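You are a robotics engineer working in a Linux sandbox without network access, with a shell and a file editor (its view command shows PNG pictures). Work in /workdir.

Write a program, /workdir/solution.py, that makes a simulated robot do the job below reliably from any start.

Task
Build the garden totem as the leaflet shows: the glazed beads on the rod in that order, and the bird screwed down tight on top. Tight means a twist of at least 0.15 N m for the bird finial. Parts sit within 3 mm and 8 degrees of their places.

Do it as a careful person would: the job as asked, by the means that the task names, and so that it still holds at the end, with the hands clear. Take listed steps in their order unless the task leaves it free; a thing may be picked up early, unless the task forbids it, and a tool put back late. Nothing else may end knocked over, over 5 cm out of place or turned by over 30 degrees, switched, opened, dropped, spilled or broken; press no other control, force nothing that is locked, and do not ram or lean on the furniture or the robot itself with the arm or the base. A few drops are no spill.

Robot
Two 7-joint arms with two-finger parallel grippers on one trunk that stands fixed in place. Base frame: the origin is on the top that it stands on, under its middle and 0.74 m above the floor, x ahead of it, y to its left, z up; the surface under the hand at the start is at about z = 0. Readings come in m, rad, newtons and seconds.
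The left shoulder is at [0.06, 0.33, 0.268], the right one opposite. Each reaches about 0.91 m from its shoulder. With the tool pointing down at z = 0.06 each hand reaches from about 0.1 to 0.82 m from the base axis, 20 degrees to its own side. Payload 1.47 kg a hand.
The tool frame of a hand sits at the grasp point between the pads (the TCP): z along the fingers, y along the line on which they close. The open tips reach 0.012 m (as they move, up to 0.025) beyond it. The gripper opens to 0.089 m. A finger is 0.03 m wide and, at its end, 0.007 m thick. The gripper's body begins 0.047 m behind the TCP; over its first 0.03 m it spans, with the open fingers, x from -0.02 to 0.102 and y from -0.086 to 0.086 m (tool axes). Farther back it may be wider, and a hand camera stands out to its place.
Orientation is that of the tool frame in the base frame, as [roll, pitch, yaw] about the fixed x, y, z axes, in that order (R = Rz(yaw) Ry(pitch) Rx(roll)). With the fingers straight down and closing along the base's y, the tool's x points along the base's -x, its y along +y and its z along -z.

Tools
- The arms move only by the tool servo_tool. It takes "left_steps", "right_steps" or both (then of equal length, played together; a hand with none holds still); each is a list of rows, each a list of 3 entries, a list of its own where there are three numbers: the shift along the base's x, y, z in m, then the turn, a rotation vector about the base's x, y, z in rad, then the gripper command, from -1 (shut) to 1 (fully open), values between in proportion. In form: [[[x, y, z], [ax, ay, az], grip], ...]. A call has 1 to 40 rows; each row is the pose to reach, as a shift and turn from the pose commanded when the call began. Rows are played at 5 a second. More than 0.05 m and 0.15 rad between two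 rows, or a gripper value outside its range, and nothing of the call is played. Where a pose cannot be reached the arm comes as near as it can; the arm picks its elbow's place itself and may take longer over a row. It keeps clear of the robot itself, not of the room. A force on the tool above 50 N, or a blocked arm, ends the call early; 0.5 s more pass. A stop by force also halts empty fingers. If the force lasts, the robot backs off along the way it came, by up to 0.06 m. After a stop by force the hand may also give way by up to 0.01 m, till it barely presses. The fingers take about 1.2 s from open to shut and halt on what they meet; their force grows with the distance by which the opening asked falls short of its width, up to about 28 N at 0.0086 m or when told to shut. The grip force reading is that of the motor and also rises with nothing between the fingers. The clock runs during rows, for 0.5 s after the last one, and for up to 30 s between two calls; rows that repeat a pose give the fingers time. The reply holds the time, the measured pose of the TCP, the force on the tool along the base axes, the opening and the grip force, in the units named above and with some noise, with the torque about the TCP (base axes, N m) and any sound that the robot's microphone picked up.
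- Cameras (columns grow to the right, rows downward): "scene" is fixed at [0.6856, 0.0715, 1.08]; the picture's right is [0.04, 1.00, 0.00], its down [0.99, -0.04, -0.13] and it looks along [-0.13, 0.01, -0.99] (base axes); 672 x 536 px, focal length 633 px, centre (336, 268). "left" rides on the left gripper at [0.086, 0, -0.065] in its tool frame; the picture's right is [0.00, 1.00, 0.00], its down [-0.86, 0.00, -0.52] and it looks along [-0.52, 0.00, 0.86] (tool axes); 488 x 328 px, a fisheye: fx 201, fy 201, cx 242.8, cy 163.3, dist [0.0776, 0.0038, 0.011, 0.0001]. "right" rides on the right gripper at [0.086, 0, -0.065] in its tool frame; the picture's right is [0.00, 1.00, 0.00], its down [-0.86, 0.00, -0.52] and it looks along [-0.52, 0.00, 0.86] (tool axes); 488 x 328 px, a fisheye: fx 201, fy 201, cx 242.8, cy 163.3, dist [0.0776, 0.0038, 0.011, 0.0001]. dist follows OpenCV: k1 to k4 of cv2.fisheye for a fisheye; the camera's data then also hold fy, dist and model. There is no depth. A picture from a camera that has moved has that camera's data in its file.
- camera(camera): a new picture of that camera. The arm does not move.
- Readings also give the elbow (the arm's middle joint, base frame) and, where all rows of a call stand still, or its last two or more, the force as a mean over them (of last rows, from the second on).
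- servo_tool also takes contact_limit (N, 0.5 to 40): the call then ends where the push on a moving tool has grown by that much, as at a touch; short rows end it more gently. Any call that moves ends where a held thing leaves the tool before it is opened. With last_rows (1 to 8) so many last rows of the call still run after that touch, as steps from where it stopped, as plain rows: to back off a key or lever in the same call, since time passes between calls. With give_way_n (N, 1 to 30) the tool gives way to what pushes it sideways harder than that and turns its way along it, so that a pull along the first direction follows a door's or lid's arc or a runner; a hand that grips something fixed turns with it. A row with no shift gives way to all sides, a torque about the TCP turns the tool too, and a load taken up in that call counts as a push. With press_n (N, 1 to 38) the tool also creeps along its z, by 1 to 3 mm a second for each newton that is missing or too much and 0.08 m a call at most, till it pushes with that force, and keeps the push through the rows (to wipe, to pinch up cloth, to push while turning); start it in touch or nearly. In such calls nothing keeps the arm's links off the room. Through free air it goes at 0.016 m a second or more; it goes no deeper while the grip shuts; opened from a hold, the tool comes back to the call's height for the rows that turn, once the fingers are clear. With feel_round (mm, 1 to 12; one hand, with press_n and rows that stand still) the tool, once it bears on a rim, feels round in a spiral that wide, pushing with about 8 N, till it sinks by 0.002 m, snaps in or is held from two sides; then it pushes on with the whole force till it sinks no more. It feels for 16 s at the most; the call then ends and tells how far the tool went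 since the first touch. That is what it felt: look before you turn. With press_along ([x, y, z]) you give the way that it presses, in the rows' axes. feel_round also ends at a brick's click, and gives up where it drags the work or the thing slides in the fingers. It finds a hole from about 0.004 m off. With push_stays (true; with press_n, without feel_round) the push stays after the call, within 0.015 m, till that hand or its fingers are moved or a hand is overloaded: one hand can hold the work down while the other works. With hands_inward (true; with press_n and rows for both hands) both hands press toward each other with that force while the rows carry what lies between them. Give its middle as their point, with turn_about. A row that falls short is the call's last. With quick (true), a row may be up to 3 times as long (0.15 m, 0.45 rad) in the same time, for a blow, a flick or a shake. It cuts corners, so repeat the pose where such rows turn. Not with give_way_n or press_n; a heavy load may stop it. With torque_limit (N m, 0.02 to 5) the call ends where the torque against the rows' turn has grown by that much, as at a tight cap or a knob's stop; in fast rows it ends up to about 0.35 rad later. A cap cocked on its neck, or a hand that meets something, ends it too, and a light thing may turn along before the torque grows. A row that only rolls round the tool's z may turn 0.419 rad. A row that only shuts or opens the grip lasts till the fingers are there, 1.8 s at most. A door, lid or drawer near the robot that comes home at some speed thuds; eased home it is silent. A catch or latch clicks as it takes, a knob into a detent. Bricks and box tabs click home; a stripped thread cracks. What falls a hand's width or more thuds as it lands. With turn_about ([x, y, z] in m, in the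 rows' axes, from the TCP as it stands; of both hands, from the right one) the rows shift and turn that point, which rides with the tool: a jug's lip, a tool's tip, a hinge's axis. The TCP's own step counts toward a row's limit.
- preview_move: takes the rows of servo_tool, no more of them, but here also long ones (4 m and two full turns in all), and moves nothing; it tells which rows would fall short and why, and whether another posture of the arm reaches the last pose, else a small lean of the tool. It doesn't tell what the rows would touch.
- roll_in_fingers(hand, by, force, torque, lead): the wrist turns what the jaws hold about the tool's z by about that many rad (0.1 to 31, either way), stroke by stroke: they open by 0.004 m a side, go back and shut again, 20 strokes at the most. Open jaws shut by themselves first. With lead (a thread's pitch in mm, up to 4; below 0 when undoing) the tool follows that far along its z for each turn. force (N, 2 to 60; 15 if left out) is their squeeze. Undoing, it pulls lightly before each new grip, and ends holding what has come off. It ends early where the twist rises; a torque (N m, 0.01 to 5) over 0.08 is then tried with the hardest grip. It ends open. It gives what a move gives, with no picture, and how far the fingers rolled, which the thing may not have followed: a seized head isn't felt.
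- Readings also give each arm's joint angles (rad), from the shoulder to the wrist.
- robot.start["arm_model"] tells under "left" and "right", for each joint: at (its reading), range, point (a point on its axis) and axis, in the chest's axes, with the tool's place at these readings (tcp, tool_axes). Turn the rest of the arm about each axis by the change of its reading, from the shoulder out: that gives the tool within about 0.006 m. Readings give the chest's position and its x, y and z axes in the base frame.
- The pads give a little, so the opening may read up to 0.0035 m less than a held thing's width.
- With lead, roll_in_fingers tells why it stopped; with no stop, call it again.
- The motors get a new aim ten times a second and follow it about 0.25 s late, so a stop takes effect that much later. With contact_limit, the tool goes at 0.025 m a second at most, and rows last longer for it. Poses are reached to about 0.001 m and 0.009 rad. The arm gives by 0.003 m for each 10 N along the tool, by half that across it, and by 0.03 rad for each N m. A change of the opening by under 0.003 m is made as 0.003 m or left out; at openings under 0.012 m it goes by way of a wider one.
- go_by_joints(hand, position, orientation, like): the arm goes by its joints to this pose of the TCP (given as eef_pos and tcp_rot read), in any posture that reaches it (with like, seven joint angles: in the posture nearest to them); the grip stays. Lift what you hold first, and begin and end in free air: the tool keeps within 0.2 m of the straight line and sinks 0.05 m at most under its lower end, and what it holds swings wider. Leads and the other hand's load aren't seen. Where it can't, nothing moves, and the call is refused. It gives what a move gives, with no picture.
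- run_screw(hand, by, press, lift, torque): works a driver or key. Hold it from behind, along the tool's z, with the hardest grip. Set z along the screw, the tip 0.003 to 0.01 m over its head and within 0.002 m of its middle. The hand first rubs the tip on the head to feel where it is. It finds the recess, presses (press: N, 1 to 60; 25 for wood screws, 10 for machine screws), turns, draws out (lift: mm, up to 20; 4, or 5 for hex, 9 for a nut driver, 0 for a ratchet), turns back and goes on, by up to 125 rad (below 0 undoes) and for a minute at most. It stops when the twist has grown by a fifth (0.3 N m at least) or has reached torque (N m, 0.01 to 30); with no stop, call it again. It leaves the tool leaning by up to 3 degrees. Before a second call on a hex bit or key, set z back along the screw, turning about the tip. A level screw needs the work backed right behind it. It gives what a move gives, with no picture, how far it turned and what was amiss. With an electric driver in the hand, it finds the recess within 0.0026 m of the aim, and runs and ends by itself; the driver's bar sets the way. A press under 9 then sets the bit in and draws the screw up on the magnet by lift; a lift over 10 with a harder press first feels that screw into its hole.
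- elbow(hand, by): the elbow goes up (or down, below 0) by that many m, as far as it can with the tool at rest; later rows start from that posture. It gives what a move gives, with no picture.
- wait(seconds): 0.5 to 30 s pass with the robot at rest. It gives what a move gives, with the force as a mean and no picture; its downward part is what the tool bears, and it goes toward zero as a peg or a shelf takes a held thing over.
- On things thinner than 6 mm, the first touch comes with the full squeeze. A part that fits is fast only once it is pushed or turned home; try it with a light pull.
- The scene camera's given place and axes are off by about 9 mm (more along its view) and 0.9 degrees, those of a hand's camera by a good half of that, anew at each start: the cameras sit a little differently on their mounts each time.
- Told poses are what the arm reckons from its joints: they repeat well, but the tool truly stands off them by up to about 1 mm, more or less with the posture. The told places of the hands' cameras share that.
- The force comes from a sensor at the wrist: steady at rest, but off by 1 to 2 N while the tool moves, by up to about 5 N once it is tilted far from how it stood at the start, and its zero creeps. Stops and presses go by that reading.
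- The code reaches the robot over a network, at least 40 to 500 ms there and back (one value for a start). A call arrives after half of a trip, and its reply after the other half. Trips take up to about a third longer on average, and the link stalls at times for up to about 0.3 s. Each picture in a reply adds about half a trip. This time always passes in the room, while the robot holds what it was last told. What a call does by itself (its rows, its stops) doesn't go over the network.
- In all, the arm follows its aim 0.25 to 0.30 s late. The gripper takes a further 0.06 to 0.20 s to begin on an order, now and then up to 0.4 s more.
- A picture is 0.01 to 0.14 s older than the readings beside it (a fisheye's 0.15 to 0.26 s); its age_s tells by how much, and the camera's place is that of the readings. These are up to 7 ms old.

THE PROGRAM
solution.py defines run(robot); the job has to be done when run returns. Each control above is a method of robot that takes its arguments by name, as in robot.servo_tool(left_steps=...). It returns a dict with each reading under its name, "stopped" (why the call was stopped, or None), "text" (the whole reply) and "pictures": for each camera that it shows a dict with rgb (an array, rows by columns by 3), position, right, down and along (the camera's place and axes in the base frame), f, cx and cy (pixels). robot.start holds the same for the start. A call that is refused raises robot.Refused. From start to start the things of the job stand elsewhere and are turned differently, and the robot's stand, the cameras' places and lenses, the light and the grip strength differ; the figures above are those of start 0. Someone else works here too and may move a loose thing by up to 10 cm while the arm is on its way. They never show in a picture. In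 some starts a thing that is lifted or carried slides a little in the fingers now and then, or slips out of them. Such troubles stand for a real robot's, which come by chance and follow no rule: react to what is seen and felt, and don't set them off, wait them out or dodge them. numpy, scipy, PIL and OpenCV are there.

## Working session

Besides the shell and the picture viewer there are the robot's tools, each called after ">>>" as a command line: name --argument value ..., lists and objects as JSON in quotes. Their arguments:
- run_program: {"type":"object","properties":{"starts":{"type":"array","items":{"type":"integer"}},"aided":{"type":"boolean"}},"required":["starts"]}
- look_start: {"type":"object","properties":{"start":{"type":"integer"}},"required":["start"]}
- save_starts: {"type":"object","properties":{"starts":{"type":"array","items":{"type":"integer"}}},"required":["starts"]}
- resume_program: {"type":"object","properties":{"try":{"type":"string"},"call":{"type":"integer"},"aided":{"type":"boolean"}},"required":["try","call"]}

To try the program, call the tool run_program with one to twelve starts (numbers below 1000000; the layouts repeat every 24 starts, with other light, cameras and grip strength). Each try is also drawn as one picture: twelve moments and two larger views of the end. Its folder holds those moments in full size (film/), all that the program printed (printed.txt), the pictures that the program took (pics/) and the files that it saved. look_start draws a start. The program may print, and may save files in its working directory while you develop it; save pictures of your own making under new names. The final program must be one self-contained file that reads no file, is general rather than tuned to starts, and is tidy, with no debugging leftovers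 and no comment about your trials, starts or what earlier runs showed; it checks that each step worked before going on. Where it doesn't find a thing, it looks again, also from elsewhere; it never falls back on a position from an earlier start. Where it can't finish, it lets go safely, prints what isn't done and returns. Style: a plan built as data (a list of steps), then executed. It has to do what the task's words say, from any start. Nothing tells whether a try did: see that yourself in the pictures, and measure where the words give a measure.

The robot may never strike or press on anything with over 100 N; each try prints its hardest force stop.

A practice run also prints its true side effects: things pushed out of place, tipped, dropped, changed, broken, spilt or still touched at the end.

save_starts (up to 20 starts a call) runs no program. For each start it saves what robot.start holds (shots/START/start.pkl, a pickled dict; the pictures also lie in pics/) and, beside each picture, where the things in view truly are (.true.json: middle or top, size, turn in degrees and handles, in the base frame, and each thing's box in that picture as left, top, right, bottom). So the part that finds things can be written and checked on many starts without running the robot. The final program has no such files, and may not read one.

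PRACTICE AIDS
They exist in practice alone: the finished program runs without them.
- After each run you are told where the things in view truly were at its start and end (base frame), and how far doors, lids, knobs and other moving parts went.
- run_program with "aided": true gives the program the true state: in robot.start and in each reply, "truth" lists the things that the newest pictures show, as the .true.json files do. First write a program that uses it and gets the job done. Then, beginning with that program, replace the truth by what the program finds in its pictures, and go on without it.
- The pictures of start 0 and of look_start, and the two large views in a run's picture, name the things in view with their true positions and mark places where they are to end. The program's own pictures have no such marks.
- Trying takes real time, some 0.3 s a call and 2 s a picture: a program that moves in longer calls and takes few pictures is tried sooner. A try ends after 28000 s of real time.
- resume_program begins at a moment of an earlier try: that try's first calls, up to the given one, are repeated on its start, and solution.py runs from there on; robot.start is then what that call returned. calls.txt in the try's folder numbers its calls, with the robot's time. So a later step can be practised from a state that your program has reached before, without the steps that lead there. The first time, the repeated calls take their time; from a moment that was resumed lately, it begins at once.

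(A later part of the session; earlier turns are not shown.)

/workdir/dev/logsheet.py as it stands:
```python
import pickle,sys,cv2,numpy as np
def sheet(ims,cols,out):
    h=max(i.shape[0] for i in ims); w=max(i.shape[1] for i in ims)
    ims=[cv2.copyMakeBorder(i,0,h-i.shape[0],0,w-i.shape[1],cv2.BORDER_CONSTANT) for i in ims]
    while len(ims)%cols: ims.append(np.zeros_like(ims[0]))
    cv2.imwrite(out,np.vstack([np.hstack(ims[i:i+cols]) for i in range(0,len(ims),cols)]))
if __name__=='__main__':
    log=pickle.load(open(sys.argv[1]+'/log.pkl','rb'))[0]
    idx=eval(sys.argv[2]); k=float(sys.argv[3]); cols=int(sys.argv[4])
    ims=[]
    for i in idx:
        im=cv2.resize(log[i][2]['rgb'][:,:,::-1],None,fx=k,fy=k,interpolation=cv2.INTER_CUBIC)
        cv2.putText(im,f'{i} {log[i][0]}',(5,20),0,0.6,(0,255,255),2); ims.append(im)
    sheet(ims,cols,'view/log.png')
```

View /workdir/view/log.png

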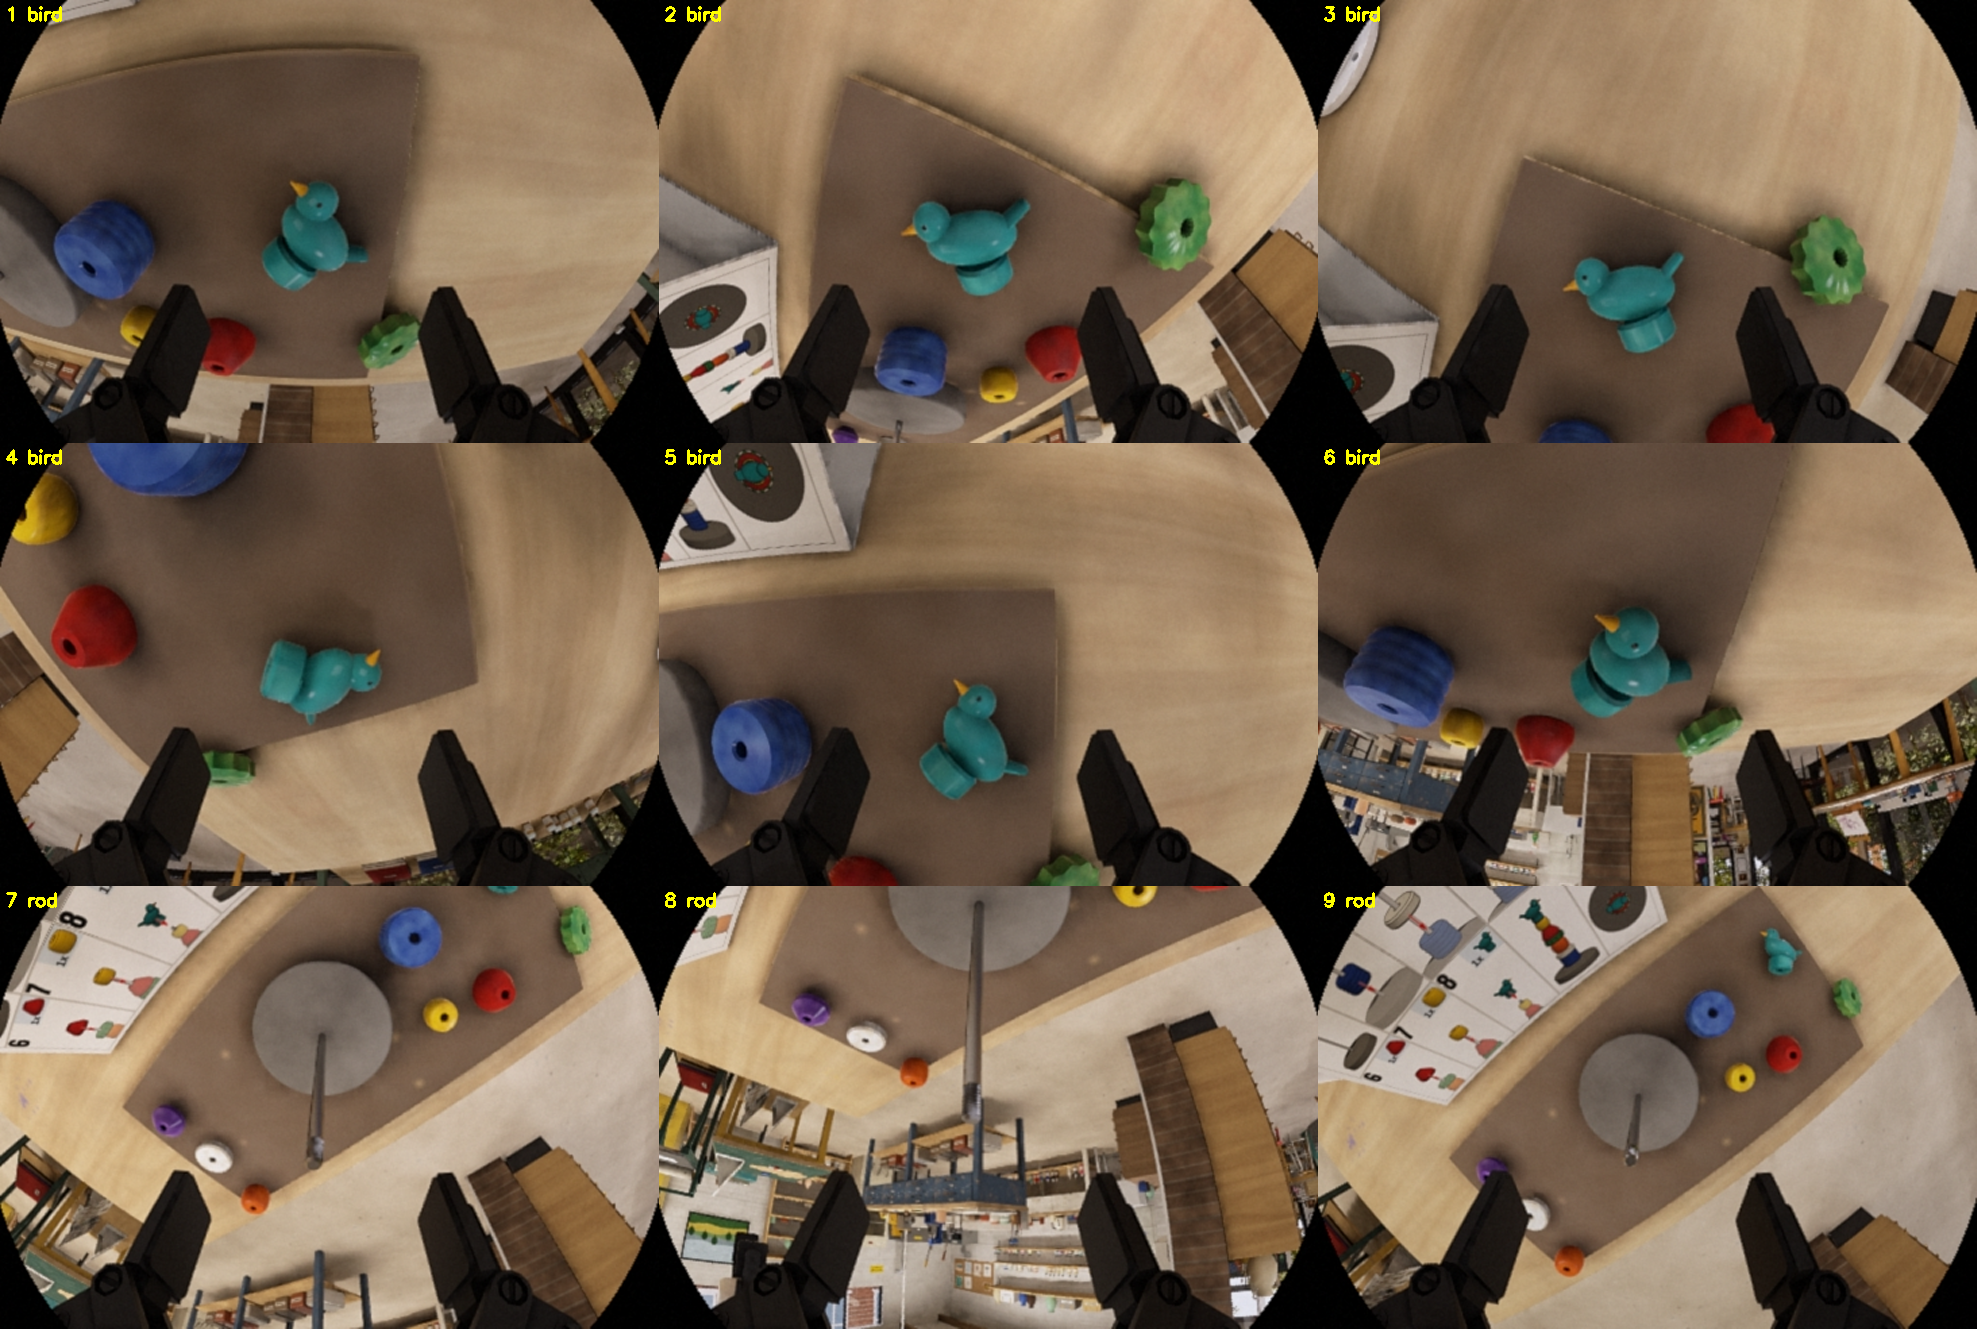

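View /workdir/runs/004_start1/film.png

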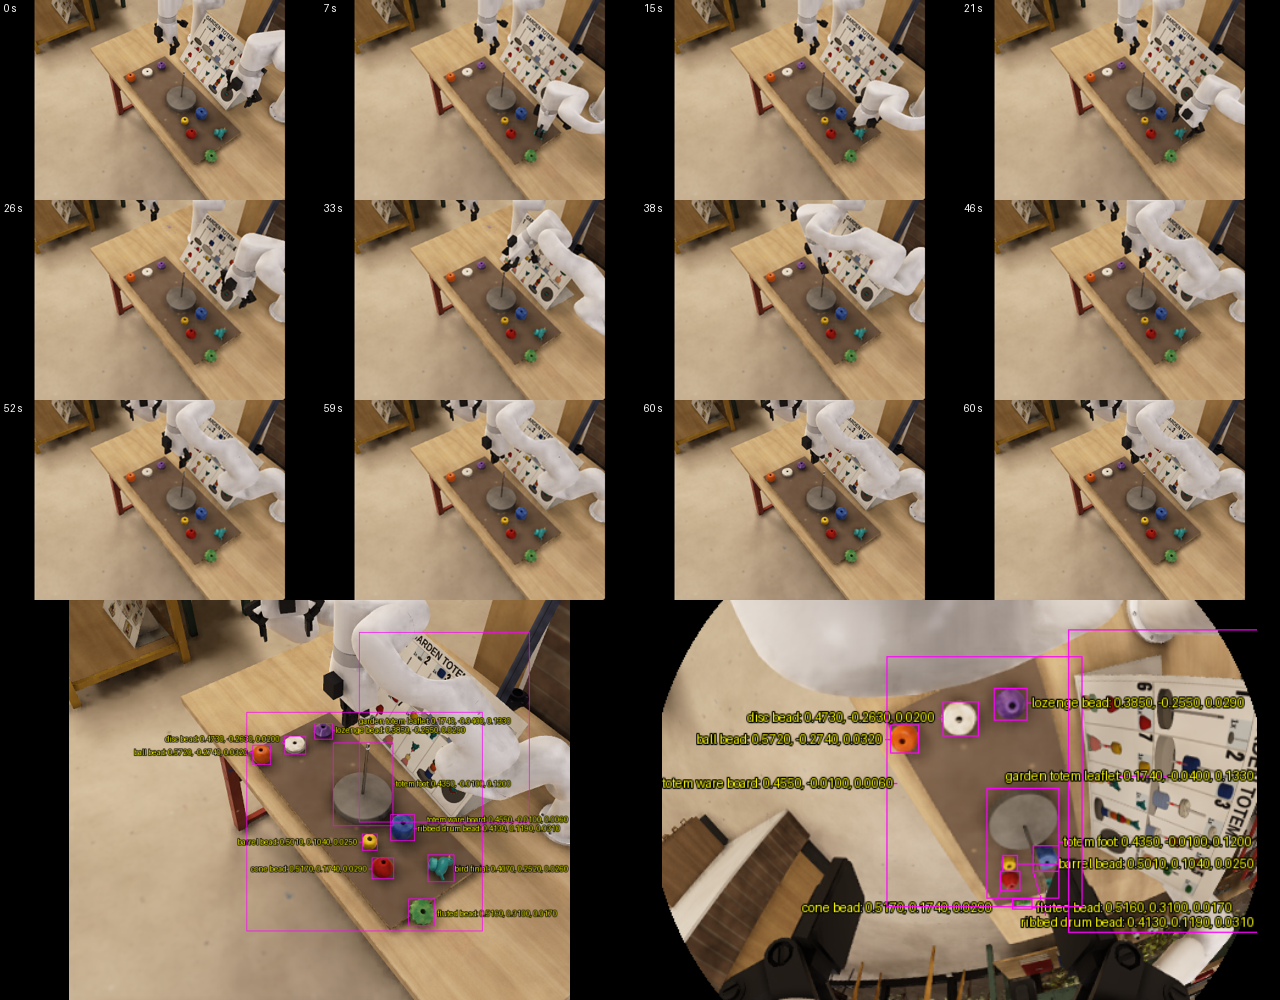

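```bash
cd /workdir; python3 - <<'E'
import pickle,cv2,numpy as np,sys
sys.path.insert(0,'dev')
from logsheet import sheet
log=pickle.load(open('runs/004_start1/log.pkl','rb'))[0]
def c(i,x,y,r,k): return cv2.resize(np.pad(log[i][2]['rgb'],((r,r),(r,r),(0,0)))[y:y+2*r,x:x+2*r,::-1],None,fx=k,fy=k,interpolation=cv2.INTER_CUBIC)
ims=[c(2,228,182,55,4),c(3,228,222,55,4),c(4,238,178,55,4),c(5,232,218,55,4),c(7,234,170,55,4),c(8,232,150,55,4),c(5,76,224,55,4),c(2,380,165,55,4),c(13,243,240,110,2),c(15,243,240,110,2),c(4,70,135,55,4),c(10,243,200,55,4)]
sheet(ims,4,'view/log.png')
E
```

```text
(no output)
```

View /workdir/view/log.png

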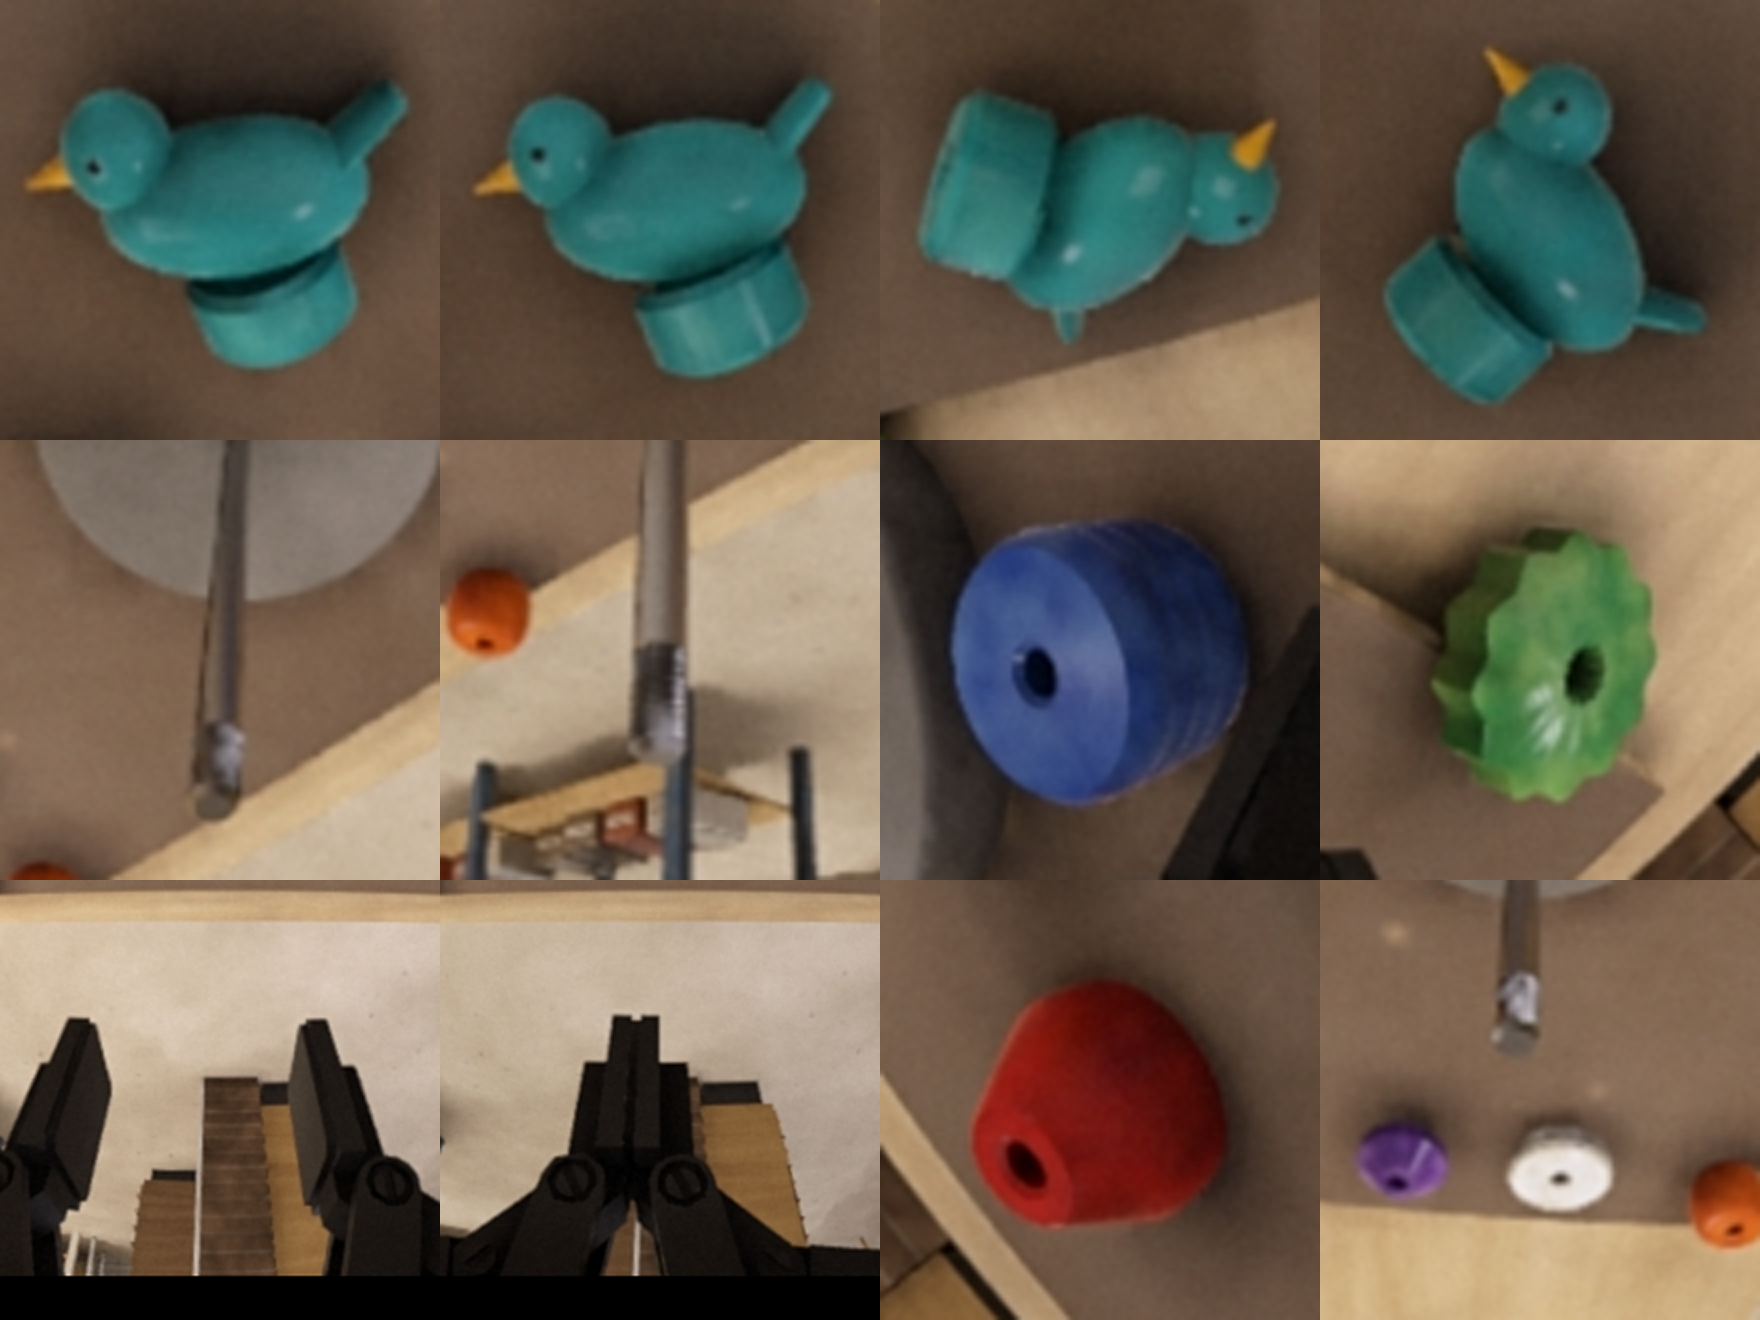

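```bash
cd /workdir
cat > dev/vis0.py <<'E'
import numpy as np, cv2
from scipy.spatial.transform import Rotation as Rot
from scipy.ndimage import map_coordinates, gaussian_filter1d
class Cam:
    def __init__(s,p):
        s.p=p; s.rgb=p['rgb']; s.R0=np.column_stack([p['right'],p['down'],p['along']]); 
        u,_,v=np.linalg.svd(s.R0); s.R0=u@v
        s.t0=np.array(p['position']); s.f=p['f']; s.c=np.array([p['cx'],p['cy']]); s.k=p.get('dist')
        if s.k is not None:
            s.th=np.linspace(0,1.8,1000); t2=s.th**2; s.td=s.th*(1+t2*(s.k[0]+t2*(s.k[1]+t2*(s.k[2]+t2*s.k[3]))))
    def pose(s,d): return s.t0+s.R0@d[:3], s.R0@Rot.from_rotvec(d[3:6]).as_matrix()
    def rays(s,px):
        q=(px-s.c)/s.f; r=np.maximum(np.linalg.norm(q,axis=-1,keepdims=True),1e-9)
        th=np.arctan(r) if s.k is None else np.interp(r,s.td,s.th)
        return np.concatenate([q/r*np.sin(th),np.cos(th)],-1)
    def project(s,P,d=np.zeros(6)):
        t,R=s.pose(d); v=(P-t)@R; r=np.maximum(np.linalg.norm(v[...,:2],axis=-1,keepdims=True),1e-9)
        th=np.arctan2(r,v[...,2:]); td=np.tan(np.minimum(th,1.5)) if s.k is None else np.interp(th,s.th,s.td)
        return s.c+s.f*v[...,:2]/r*td
HUE={'drum':(100,122,90),'ball':(5,13,170),'fluted':(32,70,70),'cone':(172,4,140),'barrel':(18,30,170),'bird':(76,98,80),'lozenge':(124,150,80)}
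def mask(rgb,name):
    h=cv2.cvtColor(rgb,cv2.COLOR_RGB2HSV); a,b,s=HUE[name]
    m=((h[...,0]>=a)&(h[...,0]<=b)) if a<b else ((h[...,0]>=a)|(h[...,0]<=b))
    return (m&(h[...,1]>s)&(h[...,2]>30)).astype(np.uint8)
def contour(rgb,m,near):
    cs,_=cv2.findContours(m,cv2.RETR_EXTERNAL,cv2.CHAIN_APPROX_NONE)
    cs=[c for c in cs if cv2.contourArea(c)>150]
    if not cs: return None
    c=max(cs,key=lambda c:cv2.pointPolygonTest(c,tuple(map(float,near)),True))
    if cv2.pointPolygonTest(c,tuple(map(float,near)),True)<-5: return None
    c=gaussian_filter1d(c[:,0].astype(float),1.5,axis=0,mode='wrap')
    t=np.roll(c,-1,0)-np.roll(c,1,0); t/=np.linalg.norm(t,axis=1,keepdims=True)+1e-9
    n=np.column_stack([-t[:,1],t[:,0]])
    s=np.arange(-3,3.01,0.25)
    P=c[:,None]+n[:,None]*s[None,:,None]
    pr=np.stack([map_coordinates(rgb[...,k].astype(float),[P[...,1],P[...,0]],order=1) for k in range(3)],-1)
    fg,bg=pr[:,:3].mean(1),pr[:,-3:].mean(1)
    al=np.einsum('nsk,nk->ns',pr-bg[:,None],fg-bg)/((fg-bg)**2).sum(1)[:,None]
    e=np.clip(al,0,1).sum(1)*0.25-3.125
    ok=(bg.max(1)>38)&(np.abs(e)<2)&(P.min((1,2))>1)&(P[...,0].max(1)<486)&(P[...,1].max(1)<326)
    return (c+n*e[:,None])[ok]
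ANG=np.linspace(0,2*np.pi,72,endpoint=False)
def gap(prims,o,v):
    "signed distance of rays (origin o, dirs v; part frame) to union of prims"
    a=np.cross(v,[0.3,0.5,0.81]); a/=np.linalg.norm(a,axis=1,keepdims=True); b=np.cross(v,a)
    n=a[:,None]*np.cos(ANG)[None,:,None]+b[:,None]*np.sin(ANG)[None,:,None]
    out=[]
    for kind,c,A,ring in prims:
        m=n@A
        if kind=='e': h=np.linalg.norm(m,axis=-1)
        else:
            r=np.hypot(m[...,0],m[...,1]); h=(m[...,2,None]*ring[:,0]+r[...,None]*ring[:,1]).max(-1)
        out.append((n@(o-c)-h).max(1))
    return np.min(out,0)
E
cat > dev/fitbird.py <<'E'
import sys,pickle; sys.path.insert(0,'dev')
from vis0 import *
from logsheet import sheet
from scipy.optimize import least_squares
log,T=pickle.load(open('runs/004_start1/log.pkl','rb'))
Ry=lambda a:Rot.from_rotvec([0,a,0]).as_matrix()
def bird(p):
    p=np.array(p); m=p*1e-3
    return [('r',np.zeros(3),np.eye(3),np.array([[0,m[0]-0.001],[0.0015,m[0]],[m[1]-0.0015,m[0]],[m[1],m[0]-.001]])),
      ('e',np.array([m[2],0,m[3]]),Ry(-p[4]/57.3)@np.diag(m[5:8]),None),
      ('e',np.array([m[8],0,m[9]]),np.eye(3)*m[10],None),
      ('e',np.array([m[11],0,m[12]]),Ry(p[13]/57.3)@np.diag(m[14:17]),None)]
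p0=[14,15,0,27,12,24,13,13,19,44,9.5,-25,33,30,12,6,3]
obs=[]
for i in [1,2,3,4,5,6,9]:
    c=Cam(log[i][2]); px=c.project(np.array(T['bird finial']['centre']))
    e=contour(c.rgb,mask(c.rgb,'bird'),px); obs.append((i,c,e[::2],c.rays(e[::2])))
# other parts constrain the camera: drum
dobs=[]
for i in [1,2,5,6,7,9]:
    c=Cam(log[i][2]); e=contour(c.rgb,mask(c.rgb,'drum'),c.project(np.array(T['ribbed drum bead']['centre']))); dobs.append((i,c,e[::2],c.rays(e[::2])))
def res(x):
    d=x[:6]*[1e-3,1e-3,1e-3,1e-2,1e-2,1e-2]; t=x[6:9]*1e-3; R=Rot.from_rotvec(x[9:12]/30).as_matrix()@Rb; P=bird(x[12:29]); r=[]
    for i,c,e,v in obs:
        o,Rc=c.pose(d); r.append(gap(P,(o-t)@R,v@Rc.T@R)*1e3)
    dr=x[29:]*1e-3
    for i,c,e,v in dobs:
        o,Rc=c.pose(d); r.append(gap([('r',np.array([dr[0],dr[1],0.031]),np.eye(3),np.array([[-.019,dr[2]],[-.012,dr[3]],[.012,dr[3]],[.019,dr[2]]]))],o,v@Rc.T)*1e3)
    r.append(x[:6]/[4,4,4,.5,.5,.5]*.5); r.append((x[12:29]-p0)*0.02)
    return np.concatenate(r)
best=None
ya=np.radians(-137)
for sg in (1,-1):
    Rb=Rot.from_euler('z',ya).as_matrix()@Rot.from_euler('x',sg*np.radians(96)).as_matrix()
    t=np.array(T['bird finial']['centre'])-Rb@[0.003,0,0.027]
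    x=np.r_[np.zeros(6),t*1e3,0,0,0,p0,413,119,25,27.5]
    c0=np.abs(res(x)).mean(); print(sg,c0)
    if best is None or c0<best[0]: best=(c0,x,Rb)
_,x,Rb=best
s=least_squares(res,x,loss='cauchy',f_scale=0.5,max_nfev=40); x=s.x
np.set_printoptions(precision=2,suppress=True,linewidth=150)
print('cam',x[:6],'pose',x[6:12],'\nshape',x[12:29],'drum',x[29:],np.median(np.abs(s.fun)))
R=Rot.from_rotvec(x[9:12]/30).as_matrix()@Rb; print(R, x[6:9]+R@[3,0,27])
d=x[:6]*[1e-3,1e-3,1e-3,1e-2,1e-2,1e-2]
ims=[]
for i,c,e,v in obs:
    cx,cy=e.mean(0).astype(int); k=4
    g=np.stack(np.meshgrid((np.arange(440)+.5)/k-.5+cx-55,(np.arange(440)+.5)/k-.5+cy-55),-1).astype(np.float32)
    im=cv2.remap(c.rgb[:,:,::-1].copy(),g,None,cv2.INTER_CUBIC)
    o,Rc=c.pose(d); gg=gap(bird(x[12:29]),(o-x[6:9]*1e-3)@R,c.rays(g[::2,::2].reshape(-1,2))@Rc.T@R).reshape(220,220)
    m=(cv2.resize(gg,(440,440))<0).astype(np.uint8); cv2.drawContours(im,cv2.findContours(m,cv2.RETR_LIST,cv2.CHAIN_APPROX_NONE)[0],-1,(0,0,255),1)
    ims.append(im)
sheet(ims,4,'view/log.png')
E
time python3 dev/fitbird.py
```

```text
1 5.364740292281534
-1 6.756213800172989
cam [ 5.7  -3.1   9.13 -1.6   0.46 -0.42] pose [425.31 232.39  28.89  -3.99   4.68   1.13] 
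shape [ 14.45  12.81  -0.86  27.78  14.41  23.68  12.63  13.99  14.02  45.05   8.87 -14.8   26.55  23.81  23.07   6.49  -4.09] drum [413.8  118.66  24.81  26.41] 0.2476597777320731
[[-0.69  0.08 -0.72]
 [-0.7   0.21  0.69]
 [ 0.2   0.98 -0.09]] [403.8  248.88  27.08]
real	0m30.192s
user	0m28.586s
sys	0m1.747s
```

View /workdir/view/log.png

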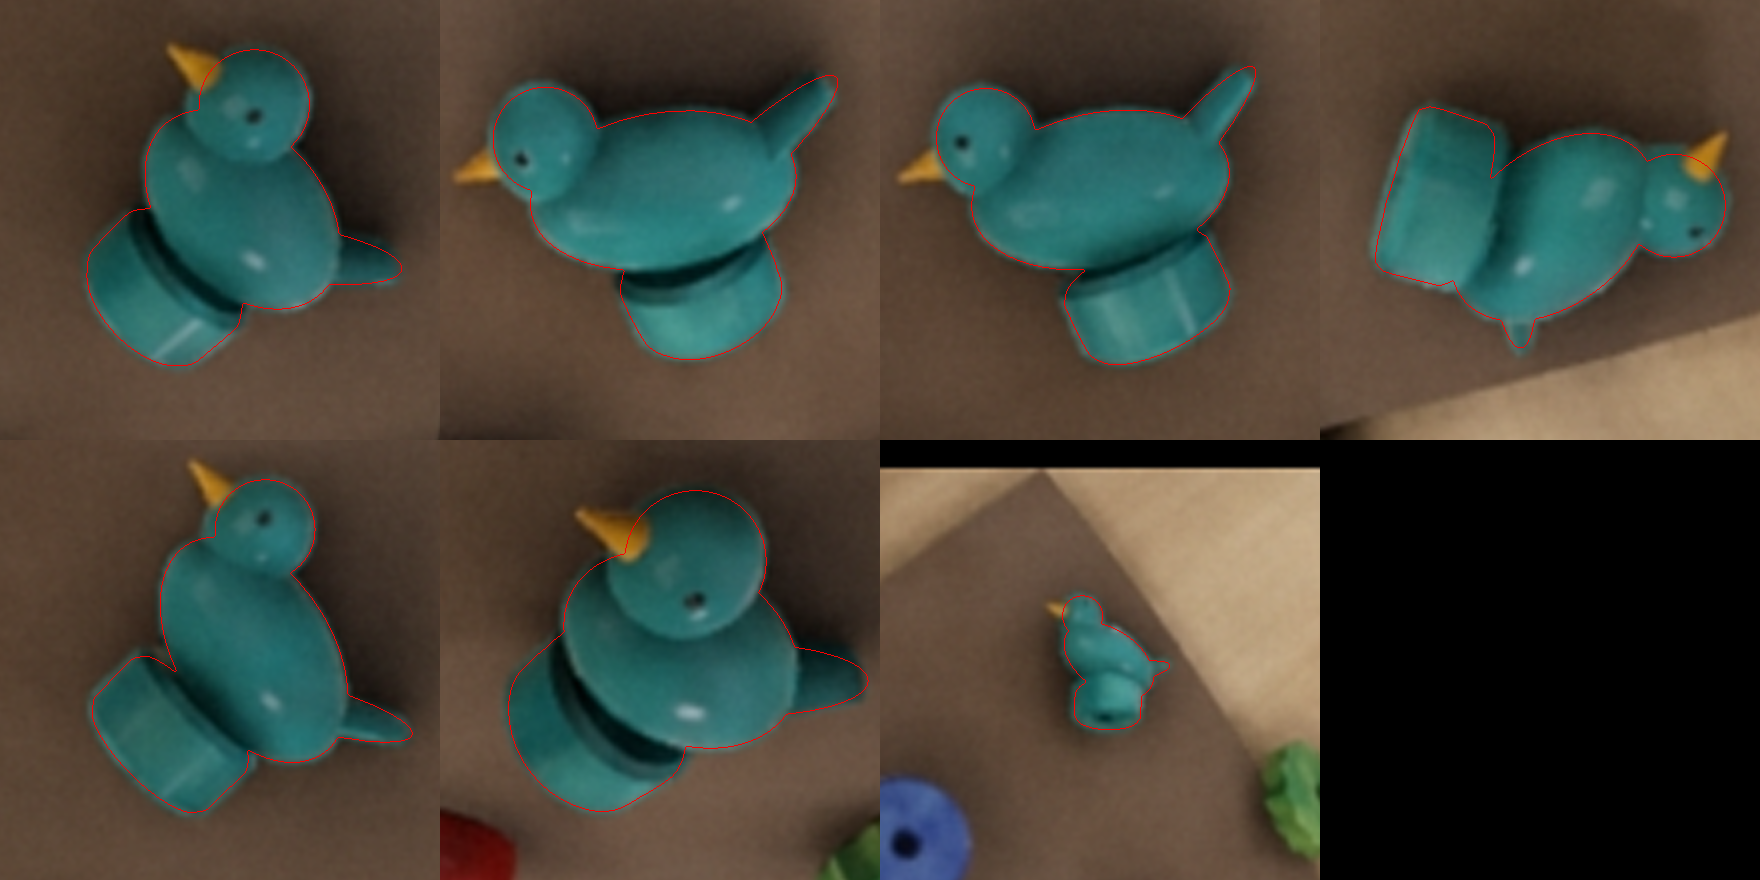

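```bash
cd /workdir; cat > dev/kin0.py <<'E'
class Chain:
    """Kinematics of one arm from the robot's own description, for many postures at once."""

    def __init__(self, model, chest):
        self.at = np.array(model["at"])
        self.low, self.high = np.array(model["range"]).T
        self.points = np.array(model["point"]) + chest
        self.axes = np.array(model["axis"])
        self.axes /= np.linalg.norm(self.axes, axis=1, keepdims=True)
        self.tcp = np.array(model["tcp"]) + chest
        self.tool = Rot.from_matrix(np.array(model["tool_axes"]).T).as_matrix()
        self.skew = np.cross(np.eye(3)[None], self.axes[:, None])
        self.shoulder = self.points[0]

    def forward(self, q):
        d = q - self.at
        R, p = np.broadcast_to(np.eye(3), (len(q), 3, 3)), self.points[0]
        ends = np.vstack([self.points[1:], self.tcp])
        points, axes = [], []
        for j, K in enumerate(self.skew):
            points.append(np.broadcast_to(p, (len(q), 3)))
            axes.append(R @ self.axes[j])
            R = R @ (np.eye(3) + np.sin(d[:, j, None, None]) * K + (1 - np.cos(d[:, j, None, None])) * (K @ K))
            p = p + R @ (ends[j] - self.points[j])
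        return p, R @ self.tool, np.stack(points, 1), np.stack(axes, 1)
E
python3 - <<'E'
import numpy as np,pickle
from scipy.spatial.transform import Rotation as Rot
exec(open('dev/kin0.py').read())
np.set_printoptions(precision=4,suppress=True,linewidth=150)
st=pickle.load(open('shots/1/start.pkl','rb'))
log,T=pickle.load(open('runs/004_start1/log.pkl','rb'))
for h in ['left','right']:
    c=Chain(st['arm_model'][h],np.array([0,0,0.268]))
    for tag,cam,pic,r in log:
        if cam!=h: continue
        p,R,P,A=c.forward(np.array([r[h+'_joint angles']]))
        Rt=Rot.from_euler('xyz',r[h+'_tcp_rot']).as_matrix()
        print(h,(p[0]-r[h+'_eef_pos'])*1e3,Rot.from_matrix(R[0]@Rt.T).as_rotvec(), (pic['position']-np.array(r[h+'_eef_pos']))@Rt*1e3, pic['along']@Rt,pic['age_s'])
    p,R,P,A=c.forward(np.zeros((1,7))); print(p,R,P,A)
E
```

```text
left [-0.4648  0.2526 -0.3203] [0.0012 0.0018 0.0003] [ 86.0998  -0.5616 -65.0998] [-0.5169  0.0008  0.856 ] 0.206
left [-0.0357 -0.3404  0.1338] [ 0.0015 -0.0001 -0.001 ] [ 85.9293  -0.7613 -64.728 ] [-0.5188  0.0011  0.855 ] 0.198
left [ 0.058  -0.3918  0.2348] [-0.0004  0.0003 -0.0021] [ 85.9018   0.2509 -65.4026] [-0.515   0.0012  0.8572] 0.178
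left [ 0.0057  0.1274 -0.1915] [-0.0017  0.0003 -0.0002] [ 86.2863   0.258  -64.7846] [-0.5186  0.0005  0.8551] 0.188
left [ 0.0749 -0.0151  0.1642] [-0.0004  0.0006  0.0003] [ 86.5372  -0.345  -64.9262] [-0.5172  0.0004  0.8559] 0.196
left [ 0.2486  0.2274 -0.0891] [ 0.0019 -0.0015 -0.0003] [ 86.1472  -0.4735 -64.8094] [-0.5187  0.0005  0.855 ] 0.201
left [-0.23   -0.0377 -0.3829] [ 0.001   0.0006 -0.0002] [ 86.0466  -0.5568 -64.6252] [-0.5164  0.0008  0.8563] 0.184
left [ 0.1802 -0.414   0.1815] [ 0.0006 -0.0006 -0.0005] [ 85.6157  -0.3233 -65.0281] [-0.5174  0.0002  0.8558] 0.177
left [ 0.0239 -0.5011 -0.1296] [-0.0011  0.0001 -0.0003] [ 85.559   -0.2044 -64.5438] [-0.5175  0.0011  0.8556] 0.192
left [ 0.7638  0.7506 -0.3829] [ 0.0011 -0.      0.0018] [ 86.2065  -0.3311 -65.182 ] [-0.5186  0.0009  0.8551] 0.206
left [ 0.148  -0.1165 -0.0877] [-0.0004  0.0005  0.0005] [ 85.8447   0.577  -64.5998] [-0.517  -0.0006  0.8559] 0.179
left [-0.1365 -0.4153 -0.4544] [-0.0009 -0.0003 -0.0007] [ 86.1554  -0.777  -64.4591] [-0.5186  0.0003  0.8549] 0.183
left [-0.1365 -0.3153 -0.3544] [-0.0009 -0.0003 -0.0007] [ 86.1562  -0.6767 -64.5587] [-0.5187  0.0003  0.8549] 0.199
[[-0.0409  0.3301  1.1503]] [[[-1.      0.0001  0.0001]
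  [-0.0001 -1.     -0.    ]
  [ 0.0001 -0.      1.    ]]] [[[ 0.06    0.33    0.268 ]
  [ 0.06    0.33    0.268 ]
  [ 0.06    0.33    0.561 ]
  [ 0.1125  0.3299  0.561 ]
  [ 0.0351  0.33    0.9035]
  [ 0.0351  0.33    0.9035]
  [-0.0409  0.33    1.0005]]] [[[ 0.      0.     -1.    ]
  [-0.      1.      0.    ]
  [ 0.     -0.     -1.    ]
  [-0.      1.     -0.    ]
  [-0.0001  0.     -1.    ]
  [-0.0001  1.     -0.    ]
  [-0.0001  0.     -1.    ]]]
right [ 0.5267 -0.029  -0.286 ] [-0.0003  0.0016 -0.    ] [ 86.6244  -0.663  -64.2989] [-0.5172 -0.0006  0.8559] 0.243
right [ 0.2275 -0.3931  0.2814] [ 0.0007 -0.001  -0.0003] [ 86.5348  -0.6227 -64.1972] [-0.5173 -0.0005  0.8559] 0.234
right [ 0.2275 -0.3931  0.2814] [ 0.0007 -0.001  -0.0003] [ 86.5348  -0.6227 -64.1972] [-0.5173 -0.0005  0.8559] 0.243
[[-0.0409 -0.33    1.1504]] [[[-1.     -0.0001  0.0001]
  [ 0.0001 -1.     -0.    ]
  [ 0.0001 -0.      1.    ]]] [[[ 0.06   -0.33    0.268 ]
  [ 0.06   -0.33    0.268 ]
  [ 0.06   -0.33    0.561 ]
  [ 0.1125 -0.33    0.561 ]
  [ 0.0351 -0.33    0.9036]
  [ 0.0351 -0.33    0.9036]
  [-0.0409 -0.33    1.0006]]] [[[ 0.      0.      1.    ]
  [ 0.0001  1.      0.    ]
  [ 0.0001  0.      1.    ]
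  [ 0.      1.      0.    ]
  [ 0.0001 -0.      1.    ]
  [ 0.0001  1.      0.    ]
  [ 0.0001 -0.      1.    ]]]
```

```bash
mkdir -p /workdir/src; cd /workdir; cat > src/10_geometry.py <<'E'
import numpy as np
import cv2
from scipy.ndimage import gaussian_filter1d, map_coordinates
from scipy.spatial.transform import Rotation

UP = np.array([0.0, 0.0, 1.0])
MM = 0.001


class Trouble(Exception):
    """An attempt did not work; the step may be tried again."""


# ---------------------------------------------------------------- geometry

def unit(v):
    v = np.asarray(v, float)
    return v / np.maximum(np.linalg.norm(v, axis=-1, keepdims=True), 1e-12)


def turn(vector):
    return Rotation.from_rotvec(vector).as_matrix()


def turn_vector(matrix):
    return Rotation.from_matrix(matrix).as_rotvec()


def angle_between(a, b):
    return float(np.arccos(np.clip(unit(a) @ unit(b), -1, 1)))


def swing(a, b):
    """The shortest turn that takes direction a to direction b."""
    axis = np.cross(a, b)
    if np.linalg.norm(axis) < 1e-9:
        axis = np.cross(a, [0.36, 0.48, 0.8])
    return turn(unit(axis) * angle_between(a, b))


def leaning(heading, lean):
    """Tool axes with the fingers leaning toward a heading; the camera is on the low side for lean > 0."""
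    z = np.array([np.sin(lean) * np.cos(heading), np.sin(lean) * np.sin(heading), -np.cos(lean)])
    y = np.array([-np.sin(heading), np.cos(heading), 0.0])
    return np.column_stack([np.cross(y, z), y, z])


class Pose:
    """A place p with axes R."""

    def __init__(self, p, R=np.eye(3)):
        self.p, self.R = np.array(p, float), np.array(R, float)

    def __matmul__(self, other):
        return Pose(self.p + self.R @ other.p, self.R @ other.R)

    def inverse(self):
        return Pose(-self.R.T @ self.p, self.R.T)

    def shifted(self, by):
        return Pose(self.p + by, self.R)

    def outward(self, points):
        return np.asarray(points) @ self.R.T + self.p

    def inward(self, points):
        return (np.asarray(points) - self.p) @ self.R

    def toward(self, other, share):
        return Pose(self.p + share * (other.p - self.p), turn(share * turn_vector(other.R @ self.R.T)) @ self.R)

    @property
    def axis(self):
        return self.R[:, 2]

    @property
    def tilt(self):
        return angle_between(self.axis, UP)
E
cat > src/50_chain.py <<'E'


# ---------------------------------------------------------------- arm kinematics

class Chain:
    """Kinematics of one arm from the robot's own description, for many postures at once."""

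    SEEDS = np.array([[0.0, 0.2, 0.0, 1.7, 0.0, 1.2, 0.0],
                      [1.2, -0.6, -0.9, 2.0, -0.5, 1.5, 0.0],
                      [-1.2, -0.4, 1.0, 2.0, 0.4, 1.4, 0.0],
                      [-0.5, 0.7, 0.8, 1.5, -0.6, 1.3, 0.0],
                      [0.4, 0.6, -0.6, 1.5, 0.5, 1.3, 0.0]])

    def __init__(self, model, chest):
        self.at = np.array(model["at"])
        self.low, self.high = np.array(model["range"]).T
        self.points = np.array(model["point"]) + chest
        self.axes = unit(model["axis"])
        self.ends = np.vstack([self.points[1:], np.array(model["tcp"]) + chest])
        self.tool = Rotation.from_matrix(np.array(model["tool_axes"]).T).as_matrix()
        self.skew = np.cross(np.eye(3)[None], self.axes[:, None])
        self.shoulder = self.points[0]

    def forward(self, q):
        """Tool places, tool axes, joint points and joint axes for rows of joint angles."""
        change = (q - self.at)[:, :, None, None]
        R, p = np.broadcast_to(np.eye(3), (len(q), 3, 3)), np.broadcast_to(self.shoulder, (len(q), 3))
        points, axes = [], []
        for j, K in enumerate(self.skew):
            points.append(p)
            axes.append(R @ self.axes[j])
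            R = R @ (np.eye(3) + np.sin(change[:, j]) * K + (1 - np.cos(change[:, j])) * (K @ K))
            p = p + R @ (self.ends[j] - self.points[j])
        return p, R @ self.tool, np.stack(points, 1), np.stack(axes, 1)

    def follow(self, q, p_goal, R_goal, rounds):
        """Least joint motion from q to the goals; also tells which of them were reached."""
        q = q.copy()
        for k in range(rounds + 1):
            p, R, points, axes = self.forward(q)
            miss = np.hstack([p_goal - p, 0.3 * turn_vector(R_goal @ R.transpose(0, 2, 1))])
            if k == rounds:
                return q, np.linalg.norm(miss, axis=1) < 0.5 * MM
            J = np.concatenate([np.cross(axes, p[:, None] - points), 0.3 * axes], 2)
            step = (J @ np.linalg.solve(J.transpose(0, 2, 1) @ J + 1e-4 * np.eye(6), miss[..., None]))[..., 0]
            q += step * np.minimum(1, 0.4 / np.maximum(np.abs(step).max(1, keepdims=True), 1e-9))
            q[:, :6] = np.clip(q[:, :6], self.low[:6], self.high[:6])

    def postures(self, poses, near):
        """Several postures for each tool pose: the joint angles, and the number of the pose each belongs to."""
        p = np.array([pose.p for pose in poses])
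        R = np.array([pose.R for pose in poses])
        reach = p - 0.25 * R[:, :, 2] - self.shoulder
        q = np.tile(np.vstack([self.SEEDS, near]), (len(poses), 1, 1))
        q[:, :-1, 0] += (self.axes[0, 2] * np.arctan2(reach[:, 1], reach[:, 0]))[:, None]
        owner = np.repeat(np.arange(len(poses)), q.shape[1])
        q, p, R = q.reshape(-1, 7), p[owner], R[owner]
        _, now, _, axes = self.forward(q)
        q[:, 6] += np.arctan2((np.cross(now[:, :, 1], R[:, :, 1]) * axes[:, 6]).sum(1),
                              (now[:, :, 1] * R[:, :, 1]).sum(1))
        q, reached = self.follow(q, p, R, 16)
        q[:, 6] = (q[:, 6] + np.pi) % (2 * np.pi) - np.pi
        return q[reached], owner[reached]

    def spare(self, q):
        """How far the joints are from the nearest end of their range."""
        return np.minimum(q - self.low, self.high - q).min(-1)
E
python3 - <<'E'
import pickle,time
exec(open('src/10_geometry.py').read()+open('src/50_chain.py').read())
np.set_printoptions(precision=2,suppress=True,linewidth=150)
st=pickle.load(open('shots/1/start.pkl','rb'))
c=Chain(st['arm_model']['left'],np.array([0,0,0.268]))
q0=np.array(st['left_joint angles'])
for p,th in [([0.435,-0.01,0.07],33),([0.435,-0.01,0.27],33),([0.435,-0.01,0.27],0),([0.895,0.284,0.03],33),([0.895,0.284,0.03],-45),([0.17,0.274,0.03],0),([0.17,0.274,0.03],33),([0.17,0.274,0.03],-30),([0.45,0.25,0.03],-50)]:
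    hs=np.arange(-180,180,30)
    t=time.time();q,o=c.postures([Pose(p,leaning(np.radians(h),np.radians(th))) for h in hs],q0)
    print(p,th,round(time.time()-t,3))
    for i,h in enumerate(hs):
        k=np.where(o==i)[0]
        if len(k):
            b=k[np.argmax(c.spare(q[k]))]; print('  ',h,len(k),q[b],round(c.spare(q[b]),2))
E
```

```text
[0.435, -0.01, 0.07] 33 0.016
   -180 5 [0.56 0.69 0.05 1.54 0.29 1.41 0.48] 1.37
   -150 6 [ 0.91  0.59 -0.45  1.79  0.76  1.28  0.61] 1.37
   -120 6 [ 1.31  0.56 -0.87  2.05  1.17  1.14  0.8 ] 1.11
   -90 6 [ 0.99  0.29 -0.36  2.28  1.26  0.58  1.14] 0.88
   -60 5 [ 0.03  0.38  0.85  2.32  1.52 -0.13  1.29] 0.84
   -30 6 [ 0.24  0.29  0.39  2.32 -1.76  0.14 -1.36] 0.84
   0 6 [ 0.26  0.31  0.57  2.3  -1.38  0.56 -1.16] 0.86
   30 5 [ 0.36  0.43  0.61  2.11 -1.09  0.95 -0.9 ] 1.05
   60 5 [ 0.42  0.61  0.63  1.83 -0.89  1.29 -0.61] 1.33
   90 5 [ 0.94  0.66 -0.05  1.58 -0.32  1.37 -0.54] 1.39
   120 5 [ 0.81  0.77 -0.02  1.38 -0.12  1.55 -0.21] 1.29
   150 5 [0.68 0.78 0.01 1.36 0.08 1.57 0.15] 1.27
[0.435, -0.01, 0.27] 33 0.016
   -180 5 [-0.01  0.71  0.95  1.22 -0.12  1.84  0.91] 1.26
   -150 6 [0.45 0.31 0.06 1.57 0.47 1.58 0.97] 1.53
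   -120 6 [ 1.5   0.17 -1.07  1.89  0.75  1.32  1.22] 1.27
   -90 6 [-0.56 -0.23  1.05  2.16  0.87  0.98  1.62] 1.0
   -60 6 [-0.37 -0.4   0.98  2.31  0.92  0.69  2.13] 0.85
   -30 6 [ 1.93 -0.49 -1.06  2.32 -0.98  0.7  -2.2 ] 0.84
   0 6 [ 1.83 -0.22 -0.89  2.2  -0.84  0.89 -1.73] 0.96
   30 6 [ 0.17  0.06  0.82  1.96 -0.68  1.19 -1.36] 1.2
   60 6 [ 1.03  0.27 -0.07  1.63 -0.5   1.52 -1.03] 1.52
   90 6 [ 1.42  0.6  -0.76  1.29 -0.04  1.78 -0.89] 1.33
   120 5 [ 1.11  0.73 -0.58  0.97  0.13  2.06 -0.45] 1.02
   150 5 [0.68 0.69 0.02 0.93 0.09 2.08 0.19] 0.99
[0.435, -0.01, 0.27] 0 0.016
   -180 6 [-0.39  0.27  1.26  1.8  -0.27  1.27  0.93] 1.36
   -150 6 [-0.39  0.27  1.26  1.8  -0.27  1.27  1.46] 1.36
   -120 6 [ 1.47  0.14 -0.78  1.8   0.1   1.25  1.71] 1.34
   -90 6 [ 1.47  0.14 -0.78  1.8   0.1   1.25  2.23] 0.82
   -60 6 [ 1.47  0.13 -0.78  1.8   0.1   1.25  2.76] 0.3
   -30 6 [ 2.72 -0.3  -1.84  1.79 -0.3   1.28 -2.71] 0.33
   0 6 [-0.39  0.27  1.26  1.8  -0.27  1.27 -2.21] 0.85
   30 6 [-0.39  0.27  1.26  1.8  -0.27  1.27 -1.68] 1.36
   60 6 [-0.39  0.27  1.26  1.8  -0.27  1.27 -1.16] 1.36
   90 6 [-0.4   0.27  1.26  1.8  -0.27  1.27 -0.64] 1.36
   120 6 [-0.39  0.27  1.26  1.8  -0.27  1.27 -0.11] 1.36
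   150 6 [-0.39  0.27  1.26  1.8  -0.27  1.27  0.41] 1.36
[0.895, 0.284, 0.03] 33 0.017
   0 6 [-0.15  1.44  0.64  0.62 -0.9   0.66 -2.78] 0.28
[0.895, 0.284, 0.03] -45 0.017
   -180 6 [ 0.09  1.25 -0.07  1.01 -0.05  0.1   0.14] 0.8
   -150 5 [ 0.25  1.38 -0.33  0.71 -0.44  0.52  1.12] 0.68
   150 6 [-0.13  1.33  0.33  0.84  0.39  0.38 -1.  ] 0.73
[0.17, 0.274, 0.03] 0 0.016
[0.17, 0.274, 0.03] 33 0.016
   -180 6 [-0.77 -0.47  1.18  2.94  0.63  1.12 -0.25] 0.22
   -150 6 [-0.89 -0.54  1.09  3.01  0.82  1.18 -0.1 ] 0.15
   -120 2 [-0.95 -0.7   0.98  3.13  1.03  1.28  0.07] 0.03
   90 6 [ 1.91 -0.62 -1.14  3.02 -0.9   1.24  0.11] 0.14
   120 6 [ 1.81 -0.55 -1.25  2.94 -0.73  1.18  0.28] 0.22
   150 6 [ 1.63 -0.57 -1.33  2.92 -0.61  1.13  0.47] 0.24
[0.17, 0.274, 0.03] -30 0.019
   -90 6 [ 0.14 -0.73  1.22  3.11  0.54  0.96  2.2 ] 0.05
   -60 6 [ 1.72 -0.62 -1.2   2.98 -0.78  1.18 -2.85] 0.18
   -30 6 [ 1.54 -0.62 -1.27  2.96 -0.67  1.13 -2.64] 0.2
   0 6 [-0.69 -0.54  1.14  2.98  0.69  1.12  2.86] 0.18
   30 6 [ 0.92 -0.77 -1.29  3.08 -0.61  1.01 -2.18] 0.08
[0.45, 0.25, 0.03] -50 0.015
   -180 6 [ 1.95 -0.5  -1.86  2.79 -2.66  0.81  2.45] 0.37
   -150 6 [ 1.92  1.1  -1.35  2.78 -0.72 -0.3   2.15] 0.38
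   -120 6 [ 1.57  0.56 -0.99  2.49 -0.79  0.58  2.4 ] 0.65
   -90 6 [-1.63 -0.83  2.16  2.18 -0.08  0.95  2.17] 0.89
   -60 6 [-1.89 -0.95  2.22  1.85  0.17  1.36  2.3 ] 0.75
   -30 6 [ 0.9   0.95 -0.75  1.62  0.28  1.64  2.62] 0.43
   0 6 [ 2.64 -1.01 -2.29  1.59 -0.4   1.71 -2.62] 0.42
   30 6 [ 2.36 -0.97 -2.23  1.79 -0.21  1.44 -2.35] 0.69
   60 6 [ 2.04 -0.92 -2.12  2.1  -0.07  1.05 -2.12] 0.93
   90 6 [-1.18  0.63  0.99  2.43  0.56  0.64 -2.31] 0.73
   120 6 [ 1.61 -0.99 -2.09  2.75 -0.58 -0.08 -1.16] 0.41
   150 6 [-0.74  0.69  0.59  2.9  -0.35 -0.98 -0.61] 0.26
```

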